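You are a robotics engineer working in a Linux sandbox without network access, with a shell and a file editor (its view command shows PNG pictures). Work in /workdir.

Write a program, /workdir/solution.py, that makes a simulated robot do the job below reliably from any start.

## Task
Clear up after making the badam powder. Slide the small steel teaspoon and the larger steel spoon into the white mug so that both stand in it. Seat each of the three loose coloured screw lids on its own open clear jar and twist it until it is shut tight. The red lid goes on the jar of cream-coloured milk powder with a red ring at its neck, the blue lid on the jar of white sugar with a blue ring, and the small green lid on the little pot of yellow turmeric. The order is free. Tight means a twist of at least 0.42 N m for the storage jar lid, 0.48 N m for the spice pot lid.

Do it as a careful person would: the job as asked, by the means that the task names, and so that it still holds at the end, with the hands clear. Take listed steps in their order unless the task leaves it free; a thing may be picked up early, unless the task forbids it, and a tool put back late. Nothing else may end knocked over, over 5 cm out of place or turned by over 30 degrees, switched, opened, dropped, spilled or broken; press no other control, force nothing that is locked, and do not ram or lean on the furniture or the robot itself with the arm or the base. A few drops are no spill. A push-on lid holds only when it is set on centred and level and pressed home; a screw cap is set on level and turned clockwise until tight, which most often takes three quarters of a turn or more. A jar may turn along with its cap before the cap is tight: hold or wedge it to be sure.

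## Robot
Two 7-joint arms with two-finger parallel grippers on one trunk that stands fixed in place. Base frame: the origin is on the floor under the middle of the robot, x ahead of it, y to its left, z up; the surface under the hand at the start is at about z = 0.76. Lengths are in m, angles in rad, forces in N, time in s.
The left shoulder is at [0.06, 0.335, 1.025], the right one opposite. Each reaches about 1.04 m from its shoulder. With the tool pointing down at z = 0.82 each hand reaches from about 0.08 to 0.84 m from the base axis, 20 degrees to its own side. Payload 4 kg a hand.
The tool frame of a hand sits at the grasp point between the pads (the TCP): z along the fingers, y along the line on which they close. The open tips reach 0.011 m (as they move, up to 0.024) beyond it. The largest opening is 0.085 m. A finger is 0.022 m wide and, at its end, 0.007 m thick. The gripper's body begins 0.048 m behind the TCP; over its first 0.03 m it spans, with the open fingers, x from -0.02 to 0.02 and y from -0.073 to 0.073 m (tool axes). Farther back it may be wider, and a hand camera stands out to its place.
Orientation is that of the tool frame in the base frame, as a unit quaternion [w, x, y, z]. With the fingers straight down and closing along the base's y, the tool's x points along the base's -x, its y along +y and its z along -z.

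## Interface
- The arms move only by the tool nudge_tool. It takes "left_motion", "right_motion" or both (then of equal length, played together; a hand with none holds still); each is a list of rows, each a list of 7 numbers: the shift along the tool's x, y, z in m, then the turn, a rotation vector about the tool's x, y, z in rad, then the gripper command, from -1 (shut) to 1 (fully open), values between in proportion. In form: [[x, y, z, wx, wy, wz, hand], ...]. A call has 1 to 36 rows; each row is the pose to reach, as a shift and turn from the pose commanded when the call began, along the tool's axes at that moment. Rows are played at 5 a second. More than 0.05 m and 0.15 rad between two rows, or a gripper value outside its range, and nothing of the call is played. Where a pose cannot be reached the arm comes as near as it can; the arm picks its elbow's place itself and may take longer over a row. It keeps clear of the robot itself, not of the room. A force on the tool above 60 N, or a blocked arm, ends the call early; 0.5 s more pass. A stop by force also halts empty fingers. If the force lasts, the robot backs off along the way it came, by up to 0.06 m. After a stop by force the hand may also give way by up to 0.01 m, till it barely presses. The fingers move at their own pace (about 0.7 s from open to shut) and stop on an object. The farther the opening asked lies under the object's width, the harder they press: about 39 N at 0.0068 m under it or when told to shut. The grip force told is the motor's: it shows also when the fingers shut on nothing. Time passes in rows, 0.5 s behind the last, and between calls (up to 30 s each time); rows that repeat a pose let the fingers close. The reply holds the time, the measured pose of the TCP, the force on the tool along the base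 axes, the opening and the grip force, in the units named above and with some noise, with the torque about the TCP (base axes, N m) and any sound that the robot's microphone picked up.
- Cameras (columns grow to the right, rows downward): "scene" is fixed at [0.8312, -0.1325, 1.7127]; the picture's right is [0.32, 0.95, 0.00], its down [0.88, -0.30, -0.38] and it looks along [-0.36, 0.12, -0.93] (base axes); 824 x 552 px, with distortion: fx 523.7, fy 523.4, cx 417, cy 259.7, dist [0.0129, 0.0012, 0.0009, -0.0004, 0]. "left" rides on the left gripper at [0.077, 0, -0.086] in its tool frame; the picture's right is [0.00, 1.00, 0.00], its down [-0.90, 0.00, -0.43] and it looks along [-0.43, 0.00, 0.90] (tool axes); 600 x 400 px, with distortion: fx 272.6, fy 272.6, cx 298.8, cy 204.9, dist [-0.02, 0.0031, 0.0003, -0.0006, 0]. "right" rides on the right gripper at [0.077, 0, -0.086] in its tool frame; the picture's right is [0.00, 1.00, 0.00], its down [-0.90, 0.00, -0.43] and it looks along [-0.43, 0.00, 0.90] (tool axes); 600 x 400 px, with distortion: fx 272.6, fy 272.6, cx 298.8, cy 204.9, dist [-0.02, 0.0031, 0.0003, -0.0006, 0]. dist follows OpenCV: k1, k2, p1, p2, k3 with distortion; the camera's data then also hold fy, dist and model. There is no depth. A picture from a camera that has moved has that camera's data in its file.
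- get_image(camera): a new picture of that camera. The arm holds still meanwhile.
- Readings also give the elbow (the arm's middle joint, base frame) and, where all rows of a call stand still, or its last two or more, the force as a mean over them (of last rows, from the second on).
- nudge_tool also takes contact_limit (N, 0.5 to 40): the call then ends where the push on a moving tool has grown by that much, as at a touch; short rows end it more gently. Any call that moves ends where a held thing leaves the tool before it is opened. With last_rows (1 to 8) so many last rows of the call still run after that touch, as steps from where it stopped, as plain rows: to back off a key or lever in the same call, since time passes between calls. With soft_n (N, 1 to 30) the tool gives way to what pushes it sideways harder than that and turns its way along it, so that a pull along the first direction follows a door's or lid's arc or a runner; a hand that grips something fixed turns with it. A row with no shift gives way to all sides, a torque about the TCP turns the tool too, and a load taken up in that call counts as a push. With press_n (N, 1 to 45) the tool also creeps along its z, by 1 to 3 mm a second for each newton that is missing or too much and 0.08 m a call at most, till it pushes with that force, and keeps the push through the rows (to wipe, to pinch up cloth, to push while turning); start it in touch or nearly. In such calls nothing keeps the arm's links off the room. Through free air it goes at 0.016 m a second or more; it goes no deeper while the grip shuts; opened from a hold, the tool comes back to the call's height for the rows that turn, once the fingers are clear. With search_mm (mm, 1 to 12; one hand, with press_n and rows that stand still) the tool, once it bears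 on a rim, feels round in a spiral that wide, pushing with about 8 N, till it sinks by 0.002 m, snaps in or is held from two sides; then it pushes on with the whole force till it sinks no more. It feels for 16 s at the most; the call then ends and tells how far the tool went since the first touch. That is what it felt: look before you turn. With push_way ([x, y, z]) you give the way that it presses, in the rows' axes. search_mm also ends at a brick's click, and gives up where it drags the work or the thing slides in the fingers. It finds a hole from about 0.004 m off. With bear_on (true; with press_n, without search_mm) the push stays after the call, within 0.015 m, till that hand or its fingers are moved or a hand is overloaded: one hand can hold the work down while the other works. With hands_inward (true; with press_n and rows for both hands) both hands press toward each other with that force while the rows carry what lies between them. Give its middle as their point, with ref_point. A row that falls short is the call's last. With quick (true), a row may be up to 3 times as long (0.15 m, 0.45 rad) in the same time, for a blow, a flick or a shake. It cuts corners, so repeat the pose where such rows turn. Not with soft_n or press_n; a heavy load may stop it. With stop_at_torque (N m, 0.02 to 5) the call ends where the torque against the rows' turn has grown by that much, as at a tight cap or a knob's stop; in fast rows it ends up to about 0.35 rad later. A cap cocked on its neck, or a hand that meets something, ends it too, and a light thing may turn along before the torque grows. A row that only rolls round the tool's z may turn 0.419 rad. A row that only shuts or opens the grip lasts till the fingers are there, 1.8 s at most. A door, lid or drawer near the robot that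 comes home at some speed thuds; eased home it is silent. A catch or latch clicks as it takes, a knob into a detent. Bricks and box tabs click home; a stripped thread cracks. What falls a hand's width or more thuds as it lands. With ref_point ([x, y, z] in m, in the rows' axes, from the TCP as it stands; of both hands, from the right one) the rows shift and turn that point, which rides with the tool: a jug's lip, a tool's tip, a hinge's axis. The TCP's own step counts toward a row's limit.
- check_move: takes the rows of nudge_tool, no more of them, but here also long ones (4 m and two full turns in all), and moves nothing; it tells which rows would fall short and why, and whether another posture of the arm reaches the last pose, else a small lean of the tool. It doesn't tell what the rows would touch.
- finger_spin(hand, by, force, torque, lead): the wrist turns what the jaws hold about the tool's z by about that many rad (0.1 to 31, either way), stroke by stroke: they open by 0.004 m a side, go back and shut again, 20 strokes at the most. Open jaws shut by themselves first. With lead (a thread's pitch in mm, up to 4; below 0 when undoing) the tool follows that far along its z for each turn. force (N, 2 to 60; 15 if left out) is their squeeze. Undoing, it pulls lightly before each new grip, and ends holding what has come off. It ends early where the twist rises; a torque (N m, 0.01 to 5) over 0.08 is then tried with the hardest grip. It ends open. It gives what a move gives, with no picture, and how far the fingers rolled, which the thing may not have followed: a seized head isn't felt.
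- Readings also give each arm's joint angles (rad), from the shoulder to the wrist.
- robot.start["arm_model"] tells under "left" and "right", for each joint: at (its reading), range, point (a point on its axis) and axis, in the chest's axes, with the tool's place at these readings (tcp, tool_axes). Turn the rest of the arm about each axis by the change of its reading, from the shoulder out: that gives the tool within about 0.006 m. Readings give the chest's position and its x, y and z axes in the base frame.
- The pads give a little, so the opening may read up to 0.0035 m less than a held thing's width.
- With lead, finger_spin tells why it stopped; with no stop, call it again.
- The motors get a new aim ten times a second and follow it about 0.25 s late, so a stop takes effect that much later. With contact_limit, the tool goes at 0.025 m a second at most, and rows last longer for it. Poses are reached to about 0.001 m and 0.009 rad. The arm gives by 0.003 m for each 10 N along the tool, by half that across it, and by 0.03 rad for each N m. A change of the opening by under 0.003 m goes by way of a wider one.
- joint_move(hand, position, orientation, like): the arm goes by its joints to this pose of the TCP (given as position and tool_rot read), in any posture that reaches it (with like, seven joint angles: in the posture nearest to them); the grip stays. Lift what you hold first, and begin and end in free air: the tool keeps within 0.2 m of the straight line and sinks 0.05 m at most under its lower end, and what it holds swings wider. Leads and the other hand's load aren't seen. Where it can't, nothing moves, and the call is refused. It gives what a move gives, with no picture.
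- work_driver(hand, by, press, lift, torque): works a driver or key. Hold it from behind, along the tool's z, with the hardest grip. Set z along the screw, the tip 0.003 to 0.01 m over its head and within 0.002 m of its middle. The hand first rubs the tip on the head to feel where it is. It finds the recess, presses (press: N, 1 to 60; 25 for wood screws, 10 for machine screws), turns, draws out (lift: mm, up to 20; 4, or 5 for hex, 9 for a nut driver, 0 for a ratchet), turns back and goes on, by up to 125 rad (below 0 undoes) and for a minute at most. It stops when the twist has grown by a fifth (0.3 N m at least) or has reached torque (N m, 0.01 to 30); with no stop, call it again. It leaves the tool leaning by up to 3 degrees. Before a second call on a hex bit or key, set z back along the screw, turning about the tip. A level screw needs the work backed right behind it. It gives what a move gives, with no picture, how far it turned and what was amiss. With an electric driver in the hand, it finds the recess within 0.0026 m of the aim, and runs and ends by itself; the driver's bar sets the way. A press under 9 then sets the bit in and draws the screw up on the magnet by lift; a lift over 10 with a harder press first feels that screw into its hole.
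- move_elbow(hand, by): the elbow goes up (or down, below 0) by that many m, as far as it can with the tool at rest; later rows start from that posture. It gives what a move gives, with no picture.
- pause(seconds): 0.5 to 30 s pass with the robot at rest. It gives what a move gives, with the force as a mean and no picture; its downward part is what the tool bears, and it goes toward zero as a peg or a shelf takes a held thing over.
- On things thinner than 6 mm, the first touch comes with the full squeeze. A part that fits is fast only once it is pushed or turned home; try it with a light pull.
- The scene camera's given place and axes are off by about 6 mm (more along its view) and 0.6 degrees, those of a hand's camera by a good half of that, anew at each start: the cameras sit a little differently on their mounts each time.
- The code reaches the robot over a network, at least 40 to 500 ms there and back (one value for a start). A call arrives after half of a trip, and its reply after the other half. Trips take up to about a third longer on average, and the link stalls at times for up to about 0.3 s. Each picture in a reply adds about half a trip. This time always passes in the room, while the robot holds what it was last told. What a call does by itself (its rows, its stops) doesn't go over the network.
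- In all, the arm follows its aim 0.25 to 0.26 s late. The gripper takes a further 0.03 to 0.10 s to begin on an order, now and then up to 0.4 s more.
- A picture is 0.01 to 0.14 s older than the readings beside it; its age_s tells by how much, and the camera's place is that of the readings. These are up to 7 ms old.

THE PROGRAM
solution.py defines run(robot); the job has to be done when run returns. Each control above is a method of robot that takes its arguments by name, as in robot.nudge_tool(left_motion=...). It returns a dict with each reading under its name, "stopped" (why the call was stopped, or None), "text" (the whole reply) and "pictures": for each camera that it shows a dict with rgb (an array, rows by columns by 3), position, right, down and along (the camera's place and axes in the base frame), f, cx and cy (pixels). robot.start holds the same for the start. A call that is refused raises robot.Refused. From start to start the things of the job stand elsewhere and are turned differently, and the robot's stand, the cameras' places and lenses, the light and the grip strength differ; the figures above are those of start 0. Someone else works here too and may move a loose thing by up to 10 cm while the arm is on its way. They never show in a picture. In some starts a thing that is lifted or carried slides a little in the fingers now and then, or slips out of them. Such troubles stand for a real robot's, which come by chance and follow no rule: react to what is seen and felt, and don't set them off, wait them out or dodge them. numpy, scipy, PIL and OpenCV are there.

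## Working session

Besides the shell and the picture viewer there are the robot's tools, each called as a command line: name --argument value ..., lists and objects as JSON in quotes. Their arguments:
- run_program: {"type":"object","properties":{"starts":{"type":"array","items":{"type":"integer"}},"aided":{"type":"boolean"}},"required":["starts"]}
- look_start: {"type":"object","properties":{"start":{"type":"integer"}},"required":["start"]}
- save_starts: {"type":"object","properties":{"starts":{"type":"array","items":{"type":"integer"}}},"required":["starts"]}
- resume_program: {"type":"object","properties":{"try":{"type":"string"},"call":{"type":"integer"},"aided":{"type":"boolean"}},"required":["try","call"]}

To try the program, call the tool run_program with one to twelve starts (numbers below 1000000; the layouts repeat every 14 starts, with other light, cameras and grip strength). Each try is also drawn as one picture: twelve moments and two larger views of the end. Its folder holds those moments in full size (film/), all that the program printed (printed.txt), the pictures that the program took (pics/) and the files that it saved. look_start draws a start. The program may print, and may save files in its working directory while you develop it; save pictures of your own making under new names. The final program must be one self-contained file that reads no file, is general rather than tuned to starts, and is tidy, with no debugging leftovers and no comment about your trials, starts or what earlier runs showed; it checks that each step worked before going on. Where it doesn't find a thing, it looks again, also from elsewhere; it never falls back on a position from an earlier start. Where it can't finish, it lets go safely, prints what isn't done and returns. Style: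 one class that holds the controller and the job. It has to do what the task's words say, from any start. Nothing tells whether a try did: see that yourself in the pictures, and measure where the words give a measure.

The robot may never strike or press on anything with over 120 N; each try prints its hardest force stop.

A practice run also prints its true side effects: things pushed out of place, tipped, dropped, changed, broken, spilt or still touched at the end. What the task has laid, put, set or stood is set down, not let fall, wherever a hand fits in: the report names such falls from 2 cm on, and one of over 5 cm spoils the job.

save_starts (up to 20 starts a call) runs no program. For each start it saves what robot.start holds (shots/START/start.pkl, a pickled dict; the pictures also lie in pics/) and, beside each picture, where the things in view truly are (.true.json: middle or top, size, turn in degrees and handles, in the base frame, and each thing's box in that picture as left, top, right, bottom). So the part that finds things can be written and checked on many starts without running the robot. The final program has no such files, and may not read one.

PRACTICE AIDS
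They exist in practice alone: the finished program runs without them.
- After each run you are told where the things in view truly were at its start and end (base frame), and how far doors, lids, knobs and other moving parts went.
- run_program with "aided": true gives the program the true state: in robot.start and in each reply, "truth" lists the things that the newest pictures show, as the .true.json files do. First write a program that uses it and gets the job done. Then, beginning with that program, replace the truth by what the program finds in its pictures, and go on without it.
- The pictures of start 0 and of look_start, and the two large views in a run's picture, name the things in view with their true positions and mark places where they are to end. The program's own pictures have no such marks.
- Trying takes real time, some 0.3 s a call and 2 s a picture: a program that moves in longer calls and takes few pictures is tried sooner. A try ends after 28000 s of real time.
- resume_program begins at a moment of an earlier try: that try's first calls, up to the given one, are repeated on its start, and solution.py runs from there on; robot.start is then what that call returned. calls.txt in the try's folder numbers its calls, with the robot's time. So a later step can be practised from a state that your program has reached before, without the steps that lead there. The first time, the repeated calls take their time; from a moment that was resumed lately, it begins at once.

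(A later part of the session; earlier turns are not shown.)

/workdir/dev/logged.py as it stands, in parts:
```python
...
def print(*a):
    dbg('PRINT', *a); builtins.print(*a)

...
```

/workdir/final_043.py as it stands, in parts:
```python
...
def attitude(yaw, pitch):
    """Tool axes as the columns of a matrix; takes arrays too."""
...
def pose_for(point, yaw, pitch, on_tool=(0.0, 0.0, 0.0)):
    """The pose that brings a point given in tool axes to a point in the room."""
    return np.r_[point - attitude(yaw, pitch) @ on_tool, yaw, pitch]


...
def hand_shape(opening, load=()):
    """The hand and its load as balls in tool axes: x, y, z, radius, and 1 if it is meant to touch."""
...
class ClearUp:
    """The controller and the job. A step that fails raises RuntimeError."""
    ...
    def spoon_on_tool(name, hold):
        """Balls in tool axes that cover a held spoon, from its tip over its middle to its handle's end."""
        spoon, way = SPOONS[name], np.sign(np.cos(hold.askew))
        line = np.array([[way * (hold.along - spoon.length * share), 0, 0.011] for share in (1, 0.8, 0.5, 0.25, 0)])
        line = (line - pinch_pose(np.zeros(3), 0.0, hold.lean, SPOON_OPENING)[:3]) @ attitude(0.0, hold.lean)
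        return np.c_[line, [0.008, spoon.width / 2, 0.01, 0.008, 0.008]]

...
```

run_program --starts '[4,5,7,9]' --aided true

```text
start 4: the program ran to its end; ended at 827 s after 358 calls; force stops 0; side effects: none; picture: runs/046_start4/film.png
truly, at the start (base frame, m): teaspoon middle [0.467, 0.057, 0.767], turned 133.0 degrees; mug top [0.94, 0.107, 0.767], turned 147.0 degrees; spoon middle [0.5, 0.15, 0.769], turned 0.0 degrees; storage jar middle [0.67, 0.0, 0.821], turned -90.0 degrees; storage jar middle [0.68, 0.2, 0.821], turned -90.0 degrees; spice pot middle [0.604, -0.156, 0.804], turned -129.0 degrees; storage jar lid middle [0.5, -0.12, 0.767], turned -90.0 degrees; spice pot lid middle [0.55, -0.27, 0.767], turned -90.0 degrees; storage jar lid middle [0.53, 0.3, 0.767], turned -90.0 degrees; big grinder jar lid middle [0.721, -0.346, 0.78], turned -70.0 degrees
truly, at the end (base frame, m): teaspoon middle [0.517, 0.071, 0.767], turned 164.0 degrees; mug top [0.94, 0.107, 0.767], turned 147.0 degrees; spoon middle [0.5, 0.15, 0.769], turned 0.0 degrees; storage jar middle [0.67, 0.0, 0.821], turned -90.0 degrees; storage jar middle [0.68, 0.2, 0.821], turned -90.0 degrees; spice pot middle [0.604, -0.156, 0.804], turned -129.0 degrees; storage jar lid middle [0.5, -0.12, 0.767], turned -90.0 degrees; storage jar lid middle [0.53, 0.3, 0.767], turned -90.0 degrees; spice pot lid middle [0.55, -0.27, 0.767], turned -90.0 degrees; mug middle [0.925, 0.116, 0.807], turned 147.0 degrees; big grinder jar lid middle [0.721, -0.346, 0.78], turned -70.0 degrees
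TRIAL 0.042 t 18 held z-0.018 [0.778, 0.802] [(0.0084, 18), (0.0084, 18), (0.0084, 18), (0.0084, 18)]
TRIAL 0.05 t 18 held z-0.018 [0.78, 0.804] [(0.0075, 18), (0.0075, 18), (0.0075, 19), (0.0075, 19)]
TRIAL 0.02 t 18 held z-0.018 [0.779, 0.804] [(0.0093, 19), (0.0093, 20), (0.0088, 21), (0.0091, 21)]
TRIAL 0.036 t 18 held z-0.014 [0.774, 0.816] [(0.003, 91), (0.003, 91), (0.003, 91), (0.003, 91)]
TRIAL 0.042 t 18 held z-0.017 [0.779, 0.803] [(0.0083, 18), (0.0083, 18), (0.0083, 18), (0.0083, 18)]
TRIAL 0.05 t 18 held z-0.017 [0.783, 0.798] [(0.0076, 3), (0.0076, 3), (0.0076, 3), (0.0076, 3)]
TRIAL 0.02 t 18 DROP [(0.0086, 21)]
TRIAL 0.036 t 13 held z-0.017 [0.78, 0.802] [(0.0085, 14), (0.0085, 14), (0.0085, 14), (0.0085, 15)]
TRIAL 0.042 t 13 held z-0.017 [0.78, 0.802] [(0.0081, 13), (0.0081, 13), (0.0081, 13), (0.0081, 13)]
TRIAL 0.05 t 13 held z-0.017 [0.781, 0.803] [(0.0076, 13), (0.0076, 14), (0.0076, 14), (0.0076, 14)]
TRIAL 0.02 t 13 held z-0.016 [0.77, 0.813] [(0.0033, 85), (0.0033, 86), (0.0033, 86), (0.0033, 86)]
TRIAL 0.036 t 13 held z-0.017 [0.782, 0.803] [(0.0089, 14), (0.0089, 13), (0.0089, 13), (0.0089, 13)]
TRIAL 0.042 t 13 held z-0.017 [0.782, 0.804] [(0.0078, 13), (0.0078, 13), (0.0078, 13), (0.0078, 14)]
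TRIAL 0.05 t 13 held z-0.017 [0.779, 0.8] [(0.0076, 13), (0.0076, 13), (0.0076, 13), (0.0076, 14)]
TRIAL 0.02 t 13 held z-0.015 [0.77, 0.813] [(0.0035, 87), (0.0035, 86), (0.0035, 86), (0.0035, 86)]
TRIAL 0.036 t 13 held z-0.017 [0.784, 0.806] [(0.0084, 13), (0.0084, 13), (0.0084, 13), (0.0084, 14)]
TRIAL 0.042 t 13 held z-0.017 [0.779, 0.801] [(0.0084, 13), (0.0084, 13), (0.0084, 13), (0.0084, 13)]
TRIAL 0.05 t 13 held z-0.017 [0.782, 0.8] [(0.008, 6), (0.008, 6), (0.008, 6), (0.008, 6)]
TRIAL 0.02 t 13 held z-0.018 [0.771, 0.811] [(0.0035, 90), (0.0035, 89), (0.0035, 89), (0.0035, 89)]
TRIAL 0.036 t 18 held z-0.016 [0.775, 0.816] [(0.0027, 92), (0.0027, 92), (0.0027, 92), (0.0027, 91)]

start 5: the program ran to its end; ended at 225 s after 301 calls; force stops 0; side effects: none; picture: runs/046_start5/film.png
truly, at the start (base frame, m): teaspoon middle [0.447, 0.034, 0.767], turned -179.0 degrees; mug top [0.93, 0.022, 0.767], turned -120.0 degrees; spoon middle [0.514, 0.182, 0.769], turned 176.0 degrees; storage jar middle [0.67, 0.0, 0.821], turned -90.0 degrees; storage jar middle [0.68, 0.2, 0.821], turned -90.0 degrees; spice pot middle [0.738, -0.188, 0.804], turned -9.0 degrees; storage jar lid middle [0.5, -0.12, 0.767], turned -90.0 degrees; spice pot lid middle [0.55, -0.27, 0.767], turned -90.0 degrees; storage jar lid middle [0.53, 0.3, 0.767], turned -90.0 degrees; big grinder jar lid middle [0.721, -0.346, 0.78], turned -70.0 degrees
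truly, at the end (base frame, m): teaspoon middle [0.514, 0.101, 0.768], turned -87.0 degrees; mug top [0.93, 0.022, 0.767], turned -120.0 degrees; spoon middle [0.514, 0.182, 0.769], turned 176.0 degrees; storage jar middle [0.67, 0.0, 0.821], turned -90.0 degrees; storage jar middle [0.68, 0.2, 0.821], turned -90.0 degrees; spice pot middle [0.738, -0.188, 0.804], turned -9.0 degrees; storage jar lid middle [0.5, -0.12, 0.767], turned -90.0 degrees; storage jar lid middle [0.53, 0.3, 0.767], turned -90.0 degrees; spice pot lid middle [0.55, -0.27, 0.767], turned -90.0 degrees; mug middle [0.921, 0.006, 0.807], turned -120.0 degrees; big grinder jar lid middle [0.721, -0.346, 0.78], turned -70.0 degrees
TRIAL 0.05 t 18 held z-0.017 [0.778, 0.804] [(0.0076, 17), (0.0076, 17), (0.0076, 17), (0.0076, 22)]
TRIAL 0.02 t 13 DROP [(0.0037, 88), (0.0037, 88)]

start 7: the program ran to its end; ended at 378 s after 347 calls; force stops 0; side effects: none; picture: runs/046_start7/film.png
truly, at the start (base frame, m): teaspoon middle [0.469, 0.084, 0.767], turned 106.0 degrees; mug top [0.906, 0.189, 0.767], turned 154.0 degrees; spoon middle [0.5, 0.2, 0.769], turned 0.0 degrees; storage jar middle [0.67, 0.05, 0.821], turned -90.0 degrees; storage jar middle [0.68, 0.25, 0.821], turned -90.0 degrees; spice pot middle [0.662, -0.135, 0.804], turned 25.0 degrees; storage jar lid middle [0.5, -0.07, 0.767], turned -90.0 degrees; spice pot lid middle [0.55, -0.22, 0.767], turned -90.0 degrees; storage jar lid middle [0.53, 0.35, 0.767], turned -90.0 degrees; big grinder jar lid middle [0.721, -0.296, 0.78], turned -70.0 degrees
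truly, at the end (base frame, m): teaspoon middle [0.453, -0.074, 0.767], turned 86.0 degrees; mug top [0.906, 0.189, 0.767], turned 154.0 degrees; spoon middle [0.5, 0.2, 0.769], turned 0.0 degrees; storage jar middle [0.67, 0.05, 0.821], turned -90.0 degrees; storage jar middle [0.68, 0.25, 0.821], turned -90.0 degrees; spice pot middle [0.662, -0.135, 0.804], turned 25.0 degrees; storage jar lid middle [0.543, -0.088, 0.767], turned -90.0 degrees; spice pot lid middle [0.55, -0.22, 0.767], turned -90.0 degrees; storage jar lid middle [0.53, 0.35, 0.767], turned -90.0 degrees; big grinder jar lid middle [0.721, -0.296, 0.78], turned -70.0 degrees; mug middle [0.89, 0.197, 0.807], turned 154.0 degrees
TRIAL 0.036 t 18 held z-0.015 [0.773, 0.815] [(0.0028, 91), (0.0028, 91), (0.0028, 91), (0.0028, 91)]
TRIAL 0.042 t 18 DROP [(0.0079, 18)]
TRIAL 0.05 t 13 DROP [(0.0075, 13), (0.0075, 13), (0.0075, 13)]
TRIAL 0.02 t 13 DROP [(0.003, 80)]
TRIAL 0.036 t 13 DROP [(0.0086, 17), (0.0086, 18)]
TRIAL 0.042 t 18 held z-0.017 [0.781, 0.805] [(0.0086, 18), (0.0086, 19), (0.0086, 19), (0.0086, 19)]
TRIAL 0.05 t 18 DROP [(0.0078, 14)]

start 9: the program ran to its end; ended at 1004 s after 391 calls; force stops 0; side effects: none; picture: runs/046_start9/film.png
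truly, at the start (base frame, m): teaspoon middle [0.534, -0.008, 0.767], turned -75.0 degrees; mug top [0.809, 0.028, 0.767], turned -121.0 degrees; spoon middle [0.524, 0.139, 0.769], turned -21.0 degrees; storage jar middle [0.67, -0.05, 0.821], turned -90.0 degrees; storage jar middle [0.68, 0.15, 0.821], turned -90.0 degrees; spice pot middle [0.725, -0.226, 0.804], turned -126.0 degrees; storage jar lid middle [0.53, 0.25, 0.767], turned -90.0 degrees; spice pot lid middle [0.55, -0.32, 0.767], turned -90.0 degrees; storage jar lid middle [0.5, -0.17, 0.767], turned -90.0 degrees; big grinder jar lid middle [0.721, -0.396, 0.78], turned -70.0 degrees; mug middle [0.8, 0.012, 0.807], turned -121.0 degrees
truly, at the end (base frame, m): teaspoon middle [0.482, 0.013, 0.767], turned -72.0 degrees; mug top [0.809, 0.028, 0.767], turned -121.0 degrees; spoon middle [0.524, 0.139, 0.769], turned -21.0 degrees; storage jar middle [0.67, -0.05, 0.821], turned -90.0 degrees; storage jar middle [0.68, 0.15, 0.821], turned -90.0 degrees; spice pot middle [0.725, -0.226, 0.804], turned -126.0 degrees; storage jar lid middle [0.53, 0.25, 0.767], turned -90.0 degrees; storage jar lid middle [0.5, -0.17, 0.767], turned -90.0 degrees; mug middle [0.8, 0.012, 0.807], turned -121.0 degrees; spice pot lid middle [0.55, -0.32, 0.767], turned -90.0 degrees
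TRIAL 0.042 t 13 held z-0.017 [0.78, 0.802] [(0.0085, 13), (0.0085, 13), (0.0085, 13), (0.0085, 14)]
TRIAL 0.05 t 13 held z-0.017 [0.779, 0.804] [(0.0075, 13), (0.0075, 14), (0.0075, 14), (0.0075, 19)]
TRIAL 0.02 t 18 DROP [(0.009, 18)]
TRIAL 0.036 t 18 held z-0.017 [0.778, 0.802] [(0.0087, 18), (0.0087, 19), (0.0087, 19), (0.0087, 20)]
TRIAL 0.042 t 13 held z-0.017 [0.78, 0.802] [(0.0079, 13), (0.0079, 13), (0.0079, 13), (0.0079, 13)]
TRIAL 0.05 t 13 held z-0.017 [0.779, 0.801] [(0.0077, 13), (0.0077, 14), (0.0077, 14), (0.0077, 14)]
TRIAL 0.02 t 13 held z-0.019 [0.771, 0.808] [(0.0037, 86), (0.0037, 86), (0.0037, 86), (0.0037, 86)]
TRIAL 0.036 t 18 held z-0.016 [0.776, 0.806] [(0.0025, 92), (0.0025, 92), (0.0025, 92), (0.0025, 92)]
TRIAL 0.042 t 13 held z-0.017 [0.78, 0.802] [(0.0077, 13), (0.0077, 13), (0.0077, 13), (0.0077, 14)]
TRIAL 0.05 t 13 held z-0.017 [0.779, 0.801] [(0.0078, 13), (0.0078, 13), (0.0078, 14), (0.0078, 14)]
TRIAL 0.02 t 13 DROP [(0.0035, 88)]
TRIAL 0.036 t 18 held z-0.017 [0.779, 0.804] [(0.0085, 18), (0.0085, 18), (0.0085, 19), (0.0085, 19)]
TRIAL 0.042 t 18 held z-0.016 [0.776, 0.809] [(0.008, 17), (0.008, 17), (0.008, 22), (0.0031, 92)]
TRIAL 0.05 t 18 held z-0.017 [0.778, 0.804] [(0.0079, 18), (0.0079, 18), (0.0077, 22), (0.0077, 23)]
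TRIAL 0.02 t 13 held z-0.018 [0.77, 0.811] [(0.0033, 89), (0.0033, 89), (0.0033, 89), (0.0033, 87)]
TRIAL 0.036 t 18 held z-0.015 [0.772, 0.814] [(0.0026, 91), (0.0026, 91), (0.0026, 91), (0.0026, 91)]
TRIAL 0.042 t 18 MISS []
TRIAL 0.05 t 13 held z-0.018 [0.778, 0.802] [(0.0079, 7), (0.0079, 7), (0.0079, 7), (0.0076, 11)]
TRIAL 0.02 t 13 held z-0.018 [0.766, 0.813] [(0.003, 86), (0.003, 86), (0.003, 87), (0.003, 87)]
TRIAL 0.036 t 18 held z-0.016 [0.777, 0.809] [(0.0027, 92), (0.0027, 92), (0.0027, 92), (0.0027, 92)]
```

```bash
cd /workdir; sed -E 's/ F=\[[^]]*\] T=\[[^]]*\]//; s/ p=\[ *[-0-9.]+ +[-0-9.]+ +([-0-9.]+) *\]/ z=\1/' runs/046_start7/dbg.txt | grep -E "in\[|TRIAL|STOP|trouble" | cut -c1-190 | head -75; grep -c trouble runs/046_start[57]/dbg.txt;  grep trouble runs/046_start[57]/dbg.txt | sort | uniq -c
```

```text
[12] 29.9 nudge l z=0.8181 y=-1.29 pi=0.00 o=0.0065 g=24.3  | teaspoon [0.47, 0.083, 0.801] y106.0 t2 in[ 0. -0. 17.]
[13] 31.4 nudge l z=0.819 y=-1.29 pi=0.00 o=0.0065 g=24.2  | teaspoon [0.465, 0.082, 0.803] y106.0 t17 in[-1.  1. 17.]
[14] 33.8 nudge l z=0.7853 y=-1.29 pi=0.00 o=0.0065 g=24.9 {'contact_limit': 1.5} | teaspoon [0.464, 0.081, 0.769] y106.0 t18 in[ 1.  0. 17.] stop
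[28] 53.8 nudge l z=0.8199 y=-1.31 pi=0.00 o=0.0062 g=28.1  | teaspoon [0.46, 0.082, 0.803] y104.0 t3 in[-1. -0. 17.]
[29] 55.2 nudge l z=0.8205 y=-1.31 pi=-0.00 o=0.0062 g=28.1  | teaspoon [0.464, 0.082, 0.804] y105.0 t19 in[-2. -0. 17.]
[30] 57.7 nudge l z=0.7854 y=-1.31 pi=-0.01 o=0.0062 g=28.5 {'contact_limit': 1.5} | teaspoon [0.464, 0.083, 0.769] y105.0 t19 in[-1. -0. 17.] stop
[44] 76.3 nudge l z=0.7985 y=-1.33 pi=0.00 o=0.0028 g=14.8  | teaspoon [0.466, 0.083, 0.783] y114.0 t91 in[-34.   3.  15.]
[45] 83.8 nudge l z=0.8095 y=-1.33 pi=0.00 o=0.0028 g=15.0  | teaspoon [0.465, 0.084, 0.794] y114.0 t91 in[-34.   3.  15.]
[46] 91.4 nudge l z=0.8092 y=-1.33 pi=0.00 o=0.0028 g=14.4  | teaspoon [0.465, 0.083, 0.794] y114.0 t91 in[-33.   3.  15.]
[47] 99.0 nudge l z=0.8094 y=-1.33 pi=0.00 o=0.0028 g=15.0  | teaspoon [0.465, 0.082, 0.794] y114.0 t91 in[-33.   3.  15.]
PRINT TRIAL 0.036 t 18 held z-0.015 [0.773, 0.815] [(0.0028, 91), (0.0028, 91), (0.0028, 91), (0.0028, 91)]
[48] 101.1 nudge l z=0.7861 y=-1.33 pi=0.00 o=0.0028 g=15.1 {'contact_limit': 4} | teaspoon [0.466, 0.082, 0.77] y114.0 t91 in[-34.   3.  16.] stop
[59] 116.3 nudge l z=0.7978 y=-1.01 pi=0.00 o=0.0079 g=22.0  | teaspoon [0.459, 0.079, 0.781] y124.0 t18 in[-27.   1.  17.]
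[60] 118.5 nudge l z=0.8342 y=-1.01 pi=-0.00 o=0.0001 g=27.3  | teaspoon [0.455, 0.062, 0.767] y123.0 t13 in[-13.  13.  67.] STOP stopped in row 8 (left hand): the held thing left the tool; 
PRINT TRIAL 0.042 t 18 DROP [(0.0079, 18)]
[71] 132.9 nudge l z=0.798 y=-0.99 pi=0.00 o=0.0075 g=24.5  | teaspoon [0.457, 0.06, 0.781] y121.0 t13 in[-21.  -1.  17.]
[72] 140.5 nudge l z=0.8077 y=-0.99 pi=0.00 o=0.0075 g=24.1  | teaspoon [0.455, 0.061, 0.79] y121.0 t13 in[-21.  -1.  18.]
[73] 148.0 nudge l z=0.8095 y=-0.99 pi=0.00 o=0.0075 g=23.9  | teaspoon [0.455, 0.06, 0.792] y121.0 t13 in[-21.  -1.  17.]
[74] 154.2 nudge l z=0.8085 y=-0.99 pi=0.00 o=0.0 g=27.1  | teaspoon [0.46, 0.054, 0.767] y109.0 t13 in[-12.  -0.  41.] STOP stopped in row 27 (left hand): the held thing left the tool; the 
PRINT TRIAL 0.05 t 13 DROP [(0.0075, 13), (0.0075, 13), (0.0075, 13)]
[85] 169.1 nudge l z=0.798 y=-1.24 pi=0.00 o=0.003 g=10.6  | teaspoon [0.458, 0.054, 0.777] y104.0 t80 in[-50.   1.  21.]
[86] 174.9 nudge l z=0.8134 y=-1.24 pi=0.00 o=0.0002 g=27.5  | teaspoon [0.498, 0.053, 0.767] y95.0 t13 in[-36. -35.  46.] STOP stopped in row 26 (left hand): the held thing left the tool; t
PRINT TRIAL 0.02 t 13 DROP [(0.003, 80)]
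[98] 190.1 nudge l z=0.7991 y=-1.48 pi=0.00 o=0.0086 g=21.1  | teaspoon [0.498, 0.054, 0.782] y93.0 t17 in[-35.   0.  17.]
[99] 197.7 nudge l z=0.8087 y=-1.48 pi=0.00 o=0.0086 g=21.2  | teaspoon [0.499, 0.052, 0.792] y93.0 t18 in[-34.   0.  17.]
[100] 199.7 nudge l z=0.8215 y=-1.48 pi=0.00 o=0.0 g=27.4  | teaspoon [0.505, 0.049, 0.767] y91.0 t18 in[-31.  -4.  54.] STOP stopped in row 7 (left hand): the held thing left the tool; the 
PRINT TRIAL 0.036 t 13 DROP [(0.0086, 17), (0.0086, 18)]
[112] 220.3 nudge l z=0.7986 y=-1.56 pi=-0.00 o=0.0086 g=25.0  | teaspoon [0.503, 0.049, 0.781] y92.0 t18 in[-30.   0.  18.]
[113] 227.9 nudge l z=0.8092 y=-1.56 pi=-0.00 o=0.0086 g=25.0  | teaspoon [0.504, 0.051, 0.792] y92.0 t19 in[-31.   0.  17.]
[114] 235.4 nudge l z=0.8082 y=-1.56 pi=-0.00 o=0.0086 g=24.7  | teaspoon [0.504, 0.05, 0.791] y93.0 t19 in[-30.   0.  17.]
[115] 243.0 nudge l z=0.8101 y=-1.56 pi=-0.00 o=0.0086 g=25.1  | teaspoon [0.503, 0.049, 0.793] y93.0 t19 in[-30.   0.  17.]
PRINT TRIAL 0.042 t 18 held z-0.017 [0.781, 0.805] [(0.0086, 18), (0.0086, 19), (0.0086, 19), (0.0086, 19)]
[116] 245.2 nudge l z=0.7842 y=-1.56 pi=-0.00 o=0.0086 g=25.2 {'contact_limit': 4} | teaspoon [0.501, 0.049, 0.767] y93.0 t19 in[-31.   1.  17.] stop
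[128] 261.5 nudge l z=0.7991 y=-1.52 pi=0.00 o=0.0078 g=20.1  | teaspoon [0.5, 0.05, 0.782] y94.0 t14 in[-20.  -0.  17.]
[129] 263.8 nudge l z=0.8357 y=-1.52 pi=0.00 o=0.0 g=27.0  | teaspoon [0.496, 0.015, 0.768] y103.0 t176 in[14.  5. 68.] STOP stopped in row 8 (left hand): the held thing left the tool; the c
PRINT TRIAL 0.05 t 18 DROP [(0.0078, 14)]
[141] 284.7 nudge l z=0.8232 y=-1.34 pi=-0.00 o=0.0037 g=0.9  | teaspoon [0.498, 0.008, 0.769] y105.0 t175 in[ 8. -1. 54.]
[142] 285.8 nudge l z=0.8256 y=-1.34 pi=0.00 o=0.0 g=27.2  | teaspoon [0.497, 0.008, 0.769] y105.0 t176 in[ 7.  0. 57.] STOP stopped in row 1 (left hand): the held thing left the tool; the c
trouble the left hand stopped short: stopped in row 1 (left hand): the held thing left the tool; the commanded pose is now the measured one
[154] 302.4 nudge l z=0.8213 y=-1.30 pi=-0.00 o=0.0 g=1.6  | teaspoon [0.502, -0.001, 0.77] y105.0 t175 in[10. -2. 51.]
[155] 303.4 nudge l z=0.8239 y=-1.30 pi=0.00 o=0.0 g=27.1  | teaspoon [0.502, -0.001, 0.77] y105.0 t175 in[ 9. -0. 54.] STOP stopped in row 2 (left hand): the held thing left the tool; the c
trouble the left hand stopped short: stopped in row 2 (left hand): the held thing left the tool; the commanded pose is now the measured one
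[167] 323.0 nudge l z=0.8215 y=-1.31 pi=0.00 o=0.0063 g=17.6  | teaspoon [0.501, 0.002, 0.808] y104.0 t174 in[-1. -0. 13.]
[168] 324.2 nudge l z=0.8792 y=-1.31 pi=0.00 o=0.0063 g=17.8  | teaspoon [0.502, -0.001, 0.865] y104.0 t174 in[-0.  0. 14.]
[169] 327.0 nudge l z=0.882 y=-1.31 pi=0.03 o=0.0063 g=17.1  | teaspoon [0.493, -0.002, 0.873] y110.0 t126 in[-1. -0. 14.]
trouble nudge_tool was refused: row 1 steps farther than a row can; nothing moved
trouble nudge_tool was refused: row 1 steps farther than a row can; nothing moved
trouble nudge_tool was refused: row 1 steps farther than a row can; nothing moved
trouble nudge_tool was refused: row 1 steps farther than a row can; nothing moved
trouble nudge_tool was refused: row 1 steps farther than a row can; nothing moved
trouble nudge_tool was refused: row 1 steps farther than a row can; nothing moved
trouble nudge_tool was refused: row 1 steps farther than a row can; nothing moved
trouble nudge_tool was refused: row 1 steps farther than a row can; nothing moved
trouble nudge_tool was refused: row 1 steps farther than a row can; nothing moved
trouble nudge_tool was refused: row 1 steps farther than a row can; nothing moved
trouble nudge_tool was refused: row 1 steps farther than a row can; nothing moved
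trouble nudge_tool was refused: row 1 steps farther than a row can; nothing moved
trouble nudge_tool was refused: row 1 steps farther than a row can; nothing moved
trouble nudge_tool was refused: row 1 steps farther than a row can; nothing moved
trouble nudge_tool was refused: row 1 steps farther than a row can; nothing moved
trouble nudge_tool was refused: row 1 steps farther than a row can; nothing moved
trouble nudge_tool was refused: row 1 steps farther than a row can; nothing moved
trouble nudge_tool was refused: row 1 steps farther than a row can; nothing moved
trouble nudge_tool was refused: row 1 steps farther than a row can; nothing moved
trouble nudge_tool was refused: row 1 steps farther than a row can; nothing moved
trouble nudge_tool was refused: row 1 steps farther than a row can; nothing moved
trouble nudge_tool was refused: row 1 steps farther than a row can; nothing moved
trouble nudge_tool was refused: row 1 steps farther than a row can; nothing moved
trouble nudge_tool was refused: row 1 steps farther than a row can; nothing moved
trouble nudge_tool was refused: row 1 steps farther than a row can; nothing moved
trouble nudge_tool was refused: row 1 steps farther than a row can; nothing moved
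trouble nudge_tool was refused: row 1 steps farther than a row can; nothing moved
trouble nudge_tool was refused: row 1 steps farther than a row can; nothing moved
trouble nudge_tool was refused: row 1 steps farther than a row can; nothing moved
trouble nudge_tool was refused: row 1 steps farther than a row can; nothing moved
runs/046_start5/dbg.txt:63
runs/046_start7/dbg.txt:60
     63 runs/046_start5/dbg.txt:trouble nudge_tool was refused: row 1 steps farther than a row can; nothing moved
     58 runs/046_start7/dbg.txt:trouble nudge_tool was refused: row 1 steps farther than a row can; nothing moved
      1 runs/046_start7/dbg.txt:trouble the left hand stopped short: stopped in row 1 (left hand): the held thing left the tool; the commanded pose is now the measured one
      1 runs/046_start7/dbg.txt:trouble the left hand stopped short: stopped in row 2 (left hand): the held thing left the tool; the commanded pose is now the measured one
```

```bash
cd /workdir; cat > /tmp/geo.py <<'E'
import importlib.util, numpy as np
spec = importlib.util.spec_from_file_location('s', '/workdir/final_043.py'); s = importlib.util.module_from_spec(spec); spec.loader.exec_module(s)
R=s.Record
def gap(name,along,slant,back,side,opening):
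    hold=R(along=along,askew=0.0,lean=0.0); b=s.ClearUp.spoon_on_tool(name,hold)
    pose=s.pose_for(np.array([-back,side,0.007]),0.0,np.pi/2-slant,b[0,:3])
    sh=s.hand_shape(opening); 
    # densify fingers
    f=sh[:20].reshape(5,4,5); dense=np.concatenate([np.linspace(f[i],f[i+1],6).reshape(-1,5) for i in range(4)]+[sh[20:]])
    p=pose[:3]+dense[:,:3]@s.attitude(*pose[3:]).T
    r=np.hypot(p[:,0],p[:,1]); dr=np.maximum(np.abs(r-0.037)-0.002,0); dz=np.maximum(p[:,2]-0.095,0)
    g=np.hypot(dr,dz)-dense[:,3]; g=np.where((dr==0)&(dz==0),p[:,2]-0.095-dense[:,3],g)
    return g.min()*1000
for along in (0.02,0.03,0.036,0.04,0.044):
    print(along)
    for slant in (0.18,0.3,0.42,0.54,0.66):
        print('  ',slant,' | '.join(' '.join(f'{gap("teaspoon",along,slant,back,side,o):5.1f}' for o in (0.008,0.018,0.032)) for back,side in ((0.014,0.012),(0.014,0.004),(0.022,0.004),(0.006,0.004))))
E
python3 /tmp/geo.py; grep -h -B1 -A3 "contact_limit': 2} | teaspoon" runs/02[57]*/dbg.txt | grep "pi=1" | head -8 | cut -c1-330
```

```text
0.02
   0.18  19.1  18.6  17.9 |  19.2  19.4  19.3 |  19.5  19.5  19.9 |  19.1  18.8  18.1
   0.3  13.4  13.5  13.9 |  14.1  13.7  13.8 |  17.3  16.0  14.5 |  13.4  13.5  13.8
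   0.42   7.7   7.8   8.2 |   7.7   7.9   8.5 |   7.7   7.8   8.2 |  10.0  10.3  11.1
   0.54   5.6   5.6   6.1 |   5.7   6.1   7.2 |   2.5   2.8   3.6 |   9.4   9.9  11.0
   0.66   5.5   5.5   6.2 |   5.8   6.3   7.8 |   1.2   1.8   3.3 |   9.8  10.6  12.4
0.03
   0.18   9.3   9.5   8.1 |   9.5   9.6   9.9 |   9.6   9.7  10.0 |   9.3   9.4   8.8
   0.3   4.6   3.9   4.2 |   7.2   5.7   4.4 |  10.2  10.0   6.8 |   3.8   3.9   4.2
   0.42  -1.5  -1.4  -1.0 |  -1.5  -1.4  -1.0 |   1.8   0.1  -1.0 |   0.1   0.4   1.3
   0.54  -4.0  -3.9  -3.3 |  -4.0  -3.8  -2.5 |  -8.1  -8.0  -5.4 |  -0.5   0.2   1.3
   0.66  -4.3  -4.2  -3.5 |  -3.7  -3.2  -1.8 |  -8.4  -8.2  -5.1 |  -0.1   0.9   2.9
0.036
   0.18   3.4   3.6   2.4 |   3.6   3.8   4.1 |   3.7   3.9   4.2 |   3.4   3.6   4.0
   0.3   1.6  -1.2  -1.5 |   4.8   3.7   0.1 |   4.4   4.2   4.0 |  -1.0  -1.8  -1.5
   0.42  -7.0  -5.3  -2.6 |  -7.0  -6.9  -6.4 |   3.6   1.4  -2.2 |  -5.4  -5.3  -3.9
   0.54  -9.2 -11.1  -8.5 |  -9.2  -9.0  -8.5 | -13.3 -13.1 -12.6 |  -5.4  -4.9  -4.4
   0.66 -10.7 -10.5  -9.9 | -10.7  -8.0  -7.4 | -15.7 -15.5 -12.4 |  -6.0  -4.9  -2.5
0.04
   0.18  -0.5  -0.3  -0.9 |  -0.4  -0.2   0.2 |  -0.2   0.0   0.3 |  -0.5  -0.3   0.0
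   0.3   0.5  -1.1  -5.3 |   1.0   0.7   0.3 |   0.6   0.4   0.2 |  -0.4  -2.3  -5.3
   0.42 -10.6  -9.0  -5.4 |  -2.3 -10.5 -10.1 |   1.0   0.2  -1.1 |  -9.1  -9.0  -8.5
   0.54 -14.6 -14.5 -14.0 | -14.6 -14.5 -11.9 | -16.7 -16.5 -16.0 | -10.6 -10.4  -7.8
   0.66 -13.8 -16.1 -13.0 | -13.8 -13.6 -10.5 | -21.3 -18.6 -18.0 |  -9.3  -8.0  -5.7
0.044
   0.18  -4.3  -4.3  -4.3 |  -4.3  -4.1  -3.8 |  -4.1  -3.9  -3.6 |  -4.5  -4.3  -3.9
   0.3  -3.3  -3.6  -9.2 |  -2.8  -3.2  -3.3 |  -3.2  -3.5  -3.6 |  -2.5  -2.8  -9.2
   0.42 -14.3 -14.2  -9.1 |  -1.9  -2.8 -13.7 |  -2.7  -3.5  -4.1 | -14.3 -14.2 -12.2
   0.54 -18.1 -20.0 -19.4 | -18.1 -17.9 -17.4 |  -7.3  -5.9 -19.4 | -14.0 -13.8 -13.3
   0.66 -19.5 -19.3 -18.7 | -19.5 -19.3 -16.2 | -24.5 -24.3 -23.7 | -14.5 -12.3  -8.3
[175] 323.1 nudge l p=[0.9486 0.0076 0.9978] y=-0.35 pi=1.27 F=[-0.1, 0.1, 0.3] T=[0.03, -0.03, 0.0] o=0.0092 g=15.0  | teaspoon [0.95, 0.007, 0.944] y158.0 t73 in[-51.   0.  17.] | mug [0.93, 0.022, 0.767] y-120.0 t0
[176] 328.6 nudge l p=[0.9338 0.0065 0.8859] y=-0.35 pi=1.27 F=[0.3, -0.4, 0.5] T=[-0.01, -0.02, 0.02] o=0.0092 g=14.0 {'contact_limit': 2} | teaspoon [0.934, 0.006, 0.833] y159.0 t72 in[-50.   1.  16.] | mug [0.93, 0.022, 0.767] y-120.0 t0 stop
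[177] 329.4 nudge l p=[0.9334 0.0063 0.8862] y=-0.35 pi=1.27 F=[0.7, 0.4, 0.8] T=[-0.02, -0.03, 0.02] o=0.0325 g=0.1  | teaspoon [0.944, 0.01, 0.829] y173.0 t67 | mug [0.93, 0.022, 0.767] y-120.0 t0
[178] 330.6 nudge l p=[0.9336 0.0064 0.8864] y=-0.35 pi=1.28 F=[-0.5, 0.2, -0.3] T=[-0.02, -0.01, 0.02] o=0.0325 g=0.0  | teaspoon [0.944, 0.01, 0.829] y173.0 t67 | mug [0.93, 0.022, 0.767] y-120.0 t0
[179] 331.6 nudge l p=[0.8981 0.0195 0.8998] y=-0.35 pi=1.28 F=[0.3, 0.2, -0.4] T=[0.01, -0.01, 0.02] o=0.0325 g=0.1  | teaspoon [0.944, 0.01, 0.829] y173.0 t67 | mug [0.93, 0.022, 0.767] y-120.0 t0
[270] 512.8 nudge l p=[0.9506 0.2343 0.9986] y=-0.10 pi=1.27 F=[0.2, 0.1, -1.0] T=[-0.01, 0.0, 0.0] o=0.0087 g=15.0  | teaspoon [0.955, 0.234, 0.941] y174.0 t99 in[-54.  -0.  21.] | mug [0.927, 0.244, 0.767] y-78.0 t0
[271] 518.1 nudge l p=[0.9364 0.2306 0.8938] y=-0.10 pi=1.27 F=[0.6, 0.1, 1.3] T=[-0.01, -0.03, -0.02] o=0.0087 g=15.0 {'contact_limit': 2} | teaspoon [0.939, 0.23, 0.836] y175.0 t100 in[-54.   0.  20.] | mug [0.927, 0.244, 0.767] y-78.0 t0 stop
[272] 518.9 nudge l p=[0.9363 0.2306 0.8934] y=-0.10 pi=1.27 F=[0.5, -0.2, 0.0] T=[0.02, -0.02, -0.01] o=0.0324 g=0.0  | teaspoon [0.951, 0.232, 0.833] y-179.0 t111 | mug [0.927, 0.244, 0.767] y-78.0 t0
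```

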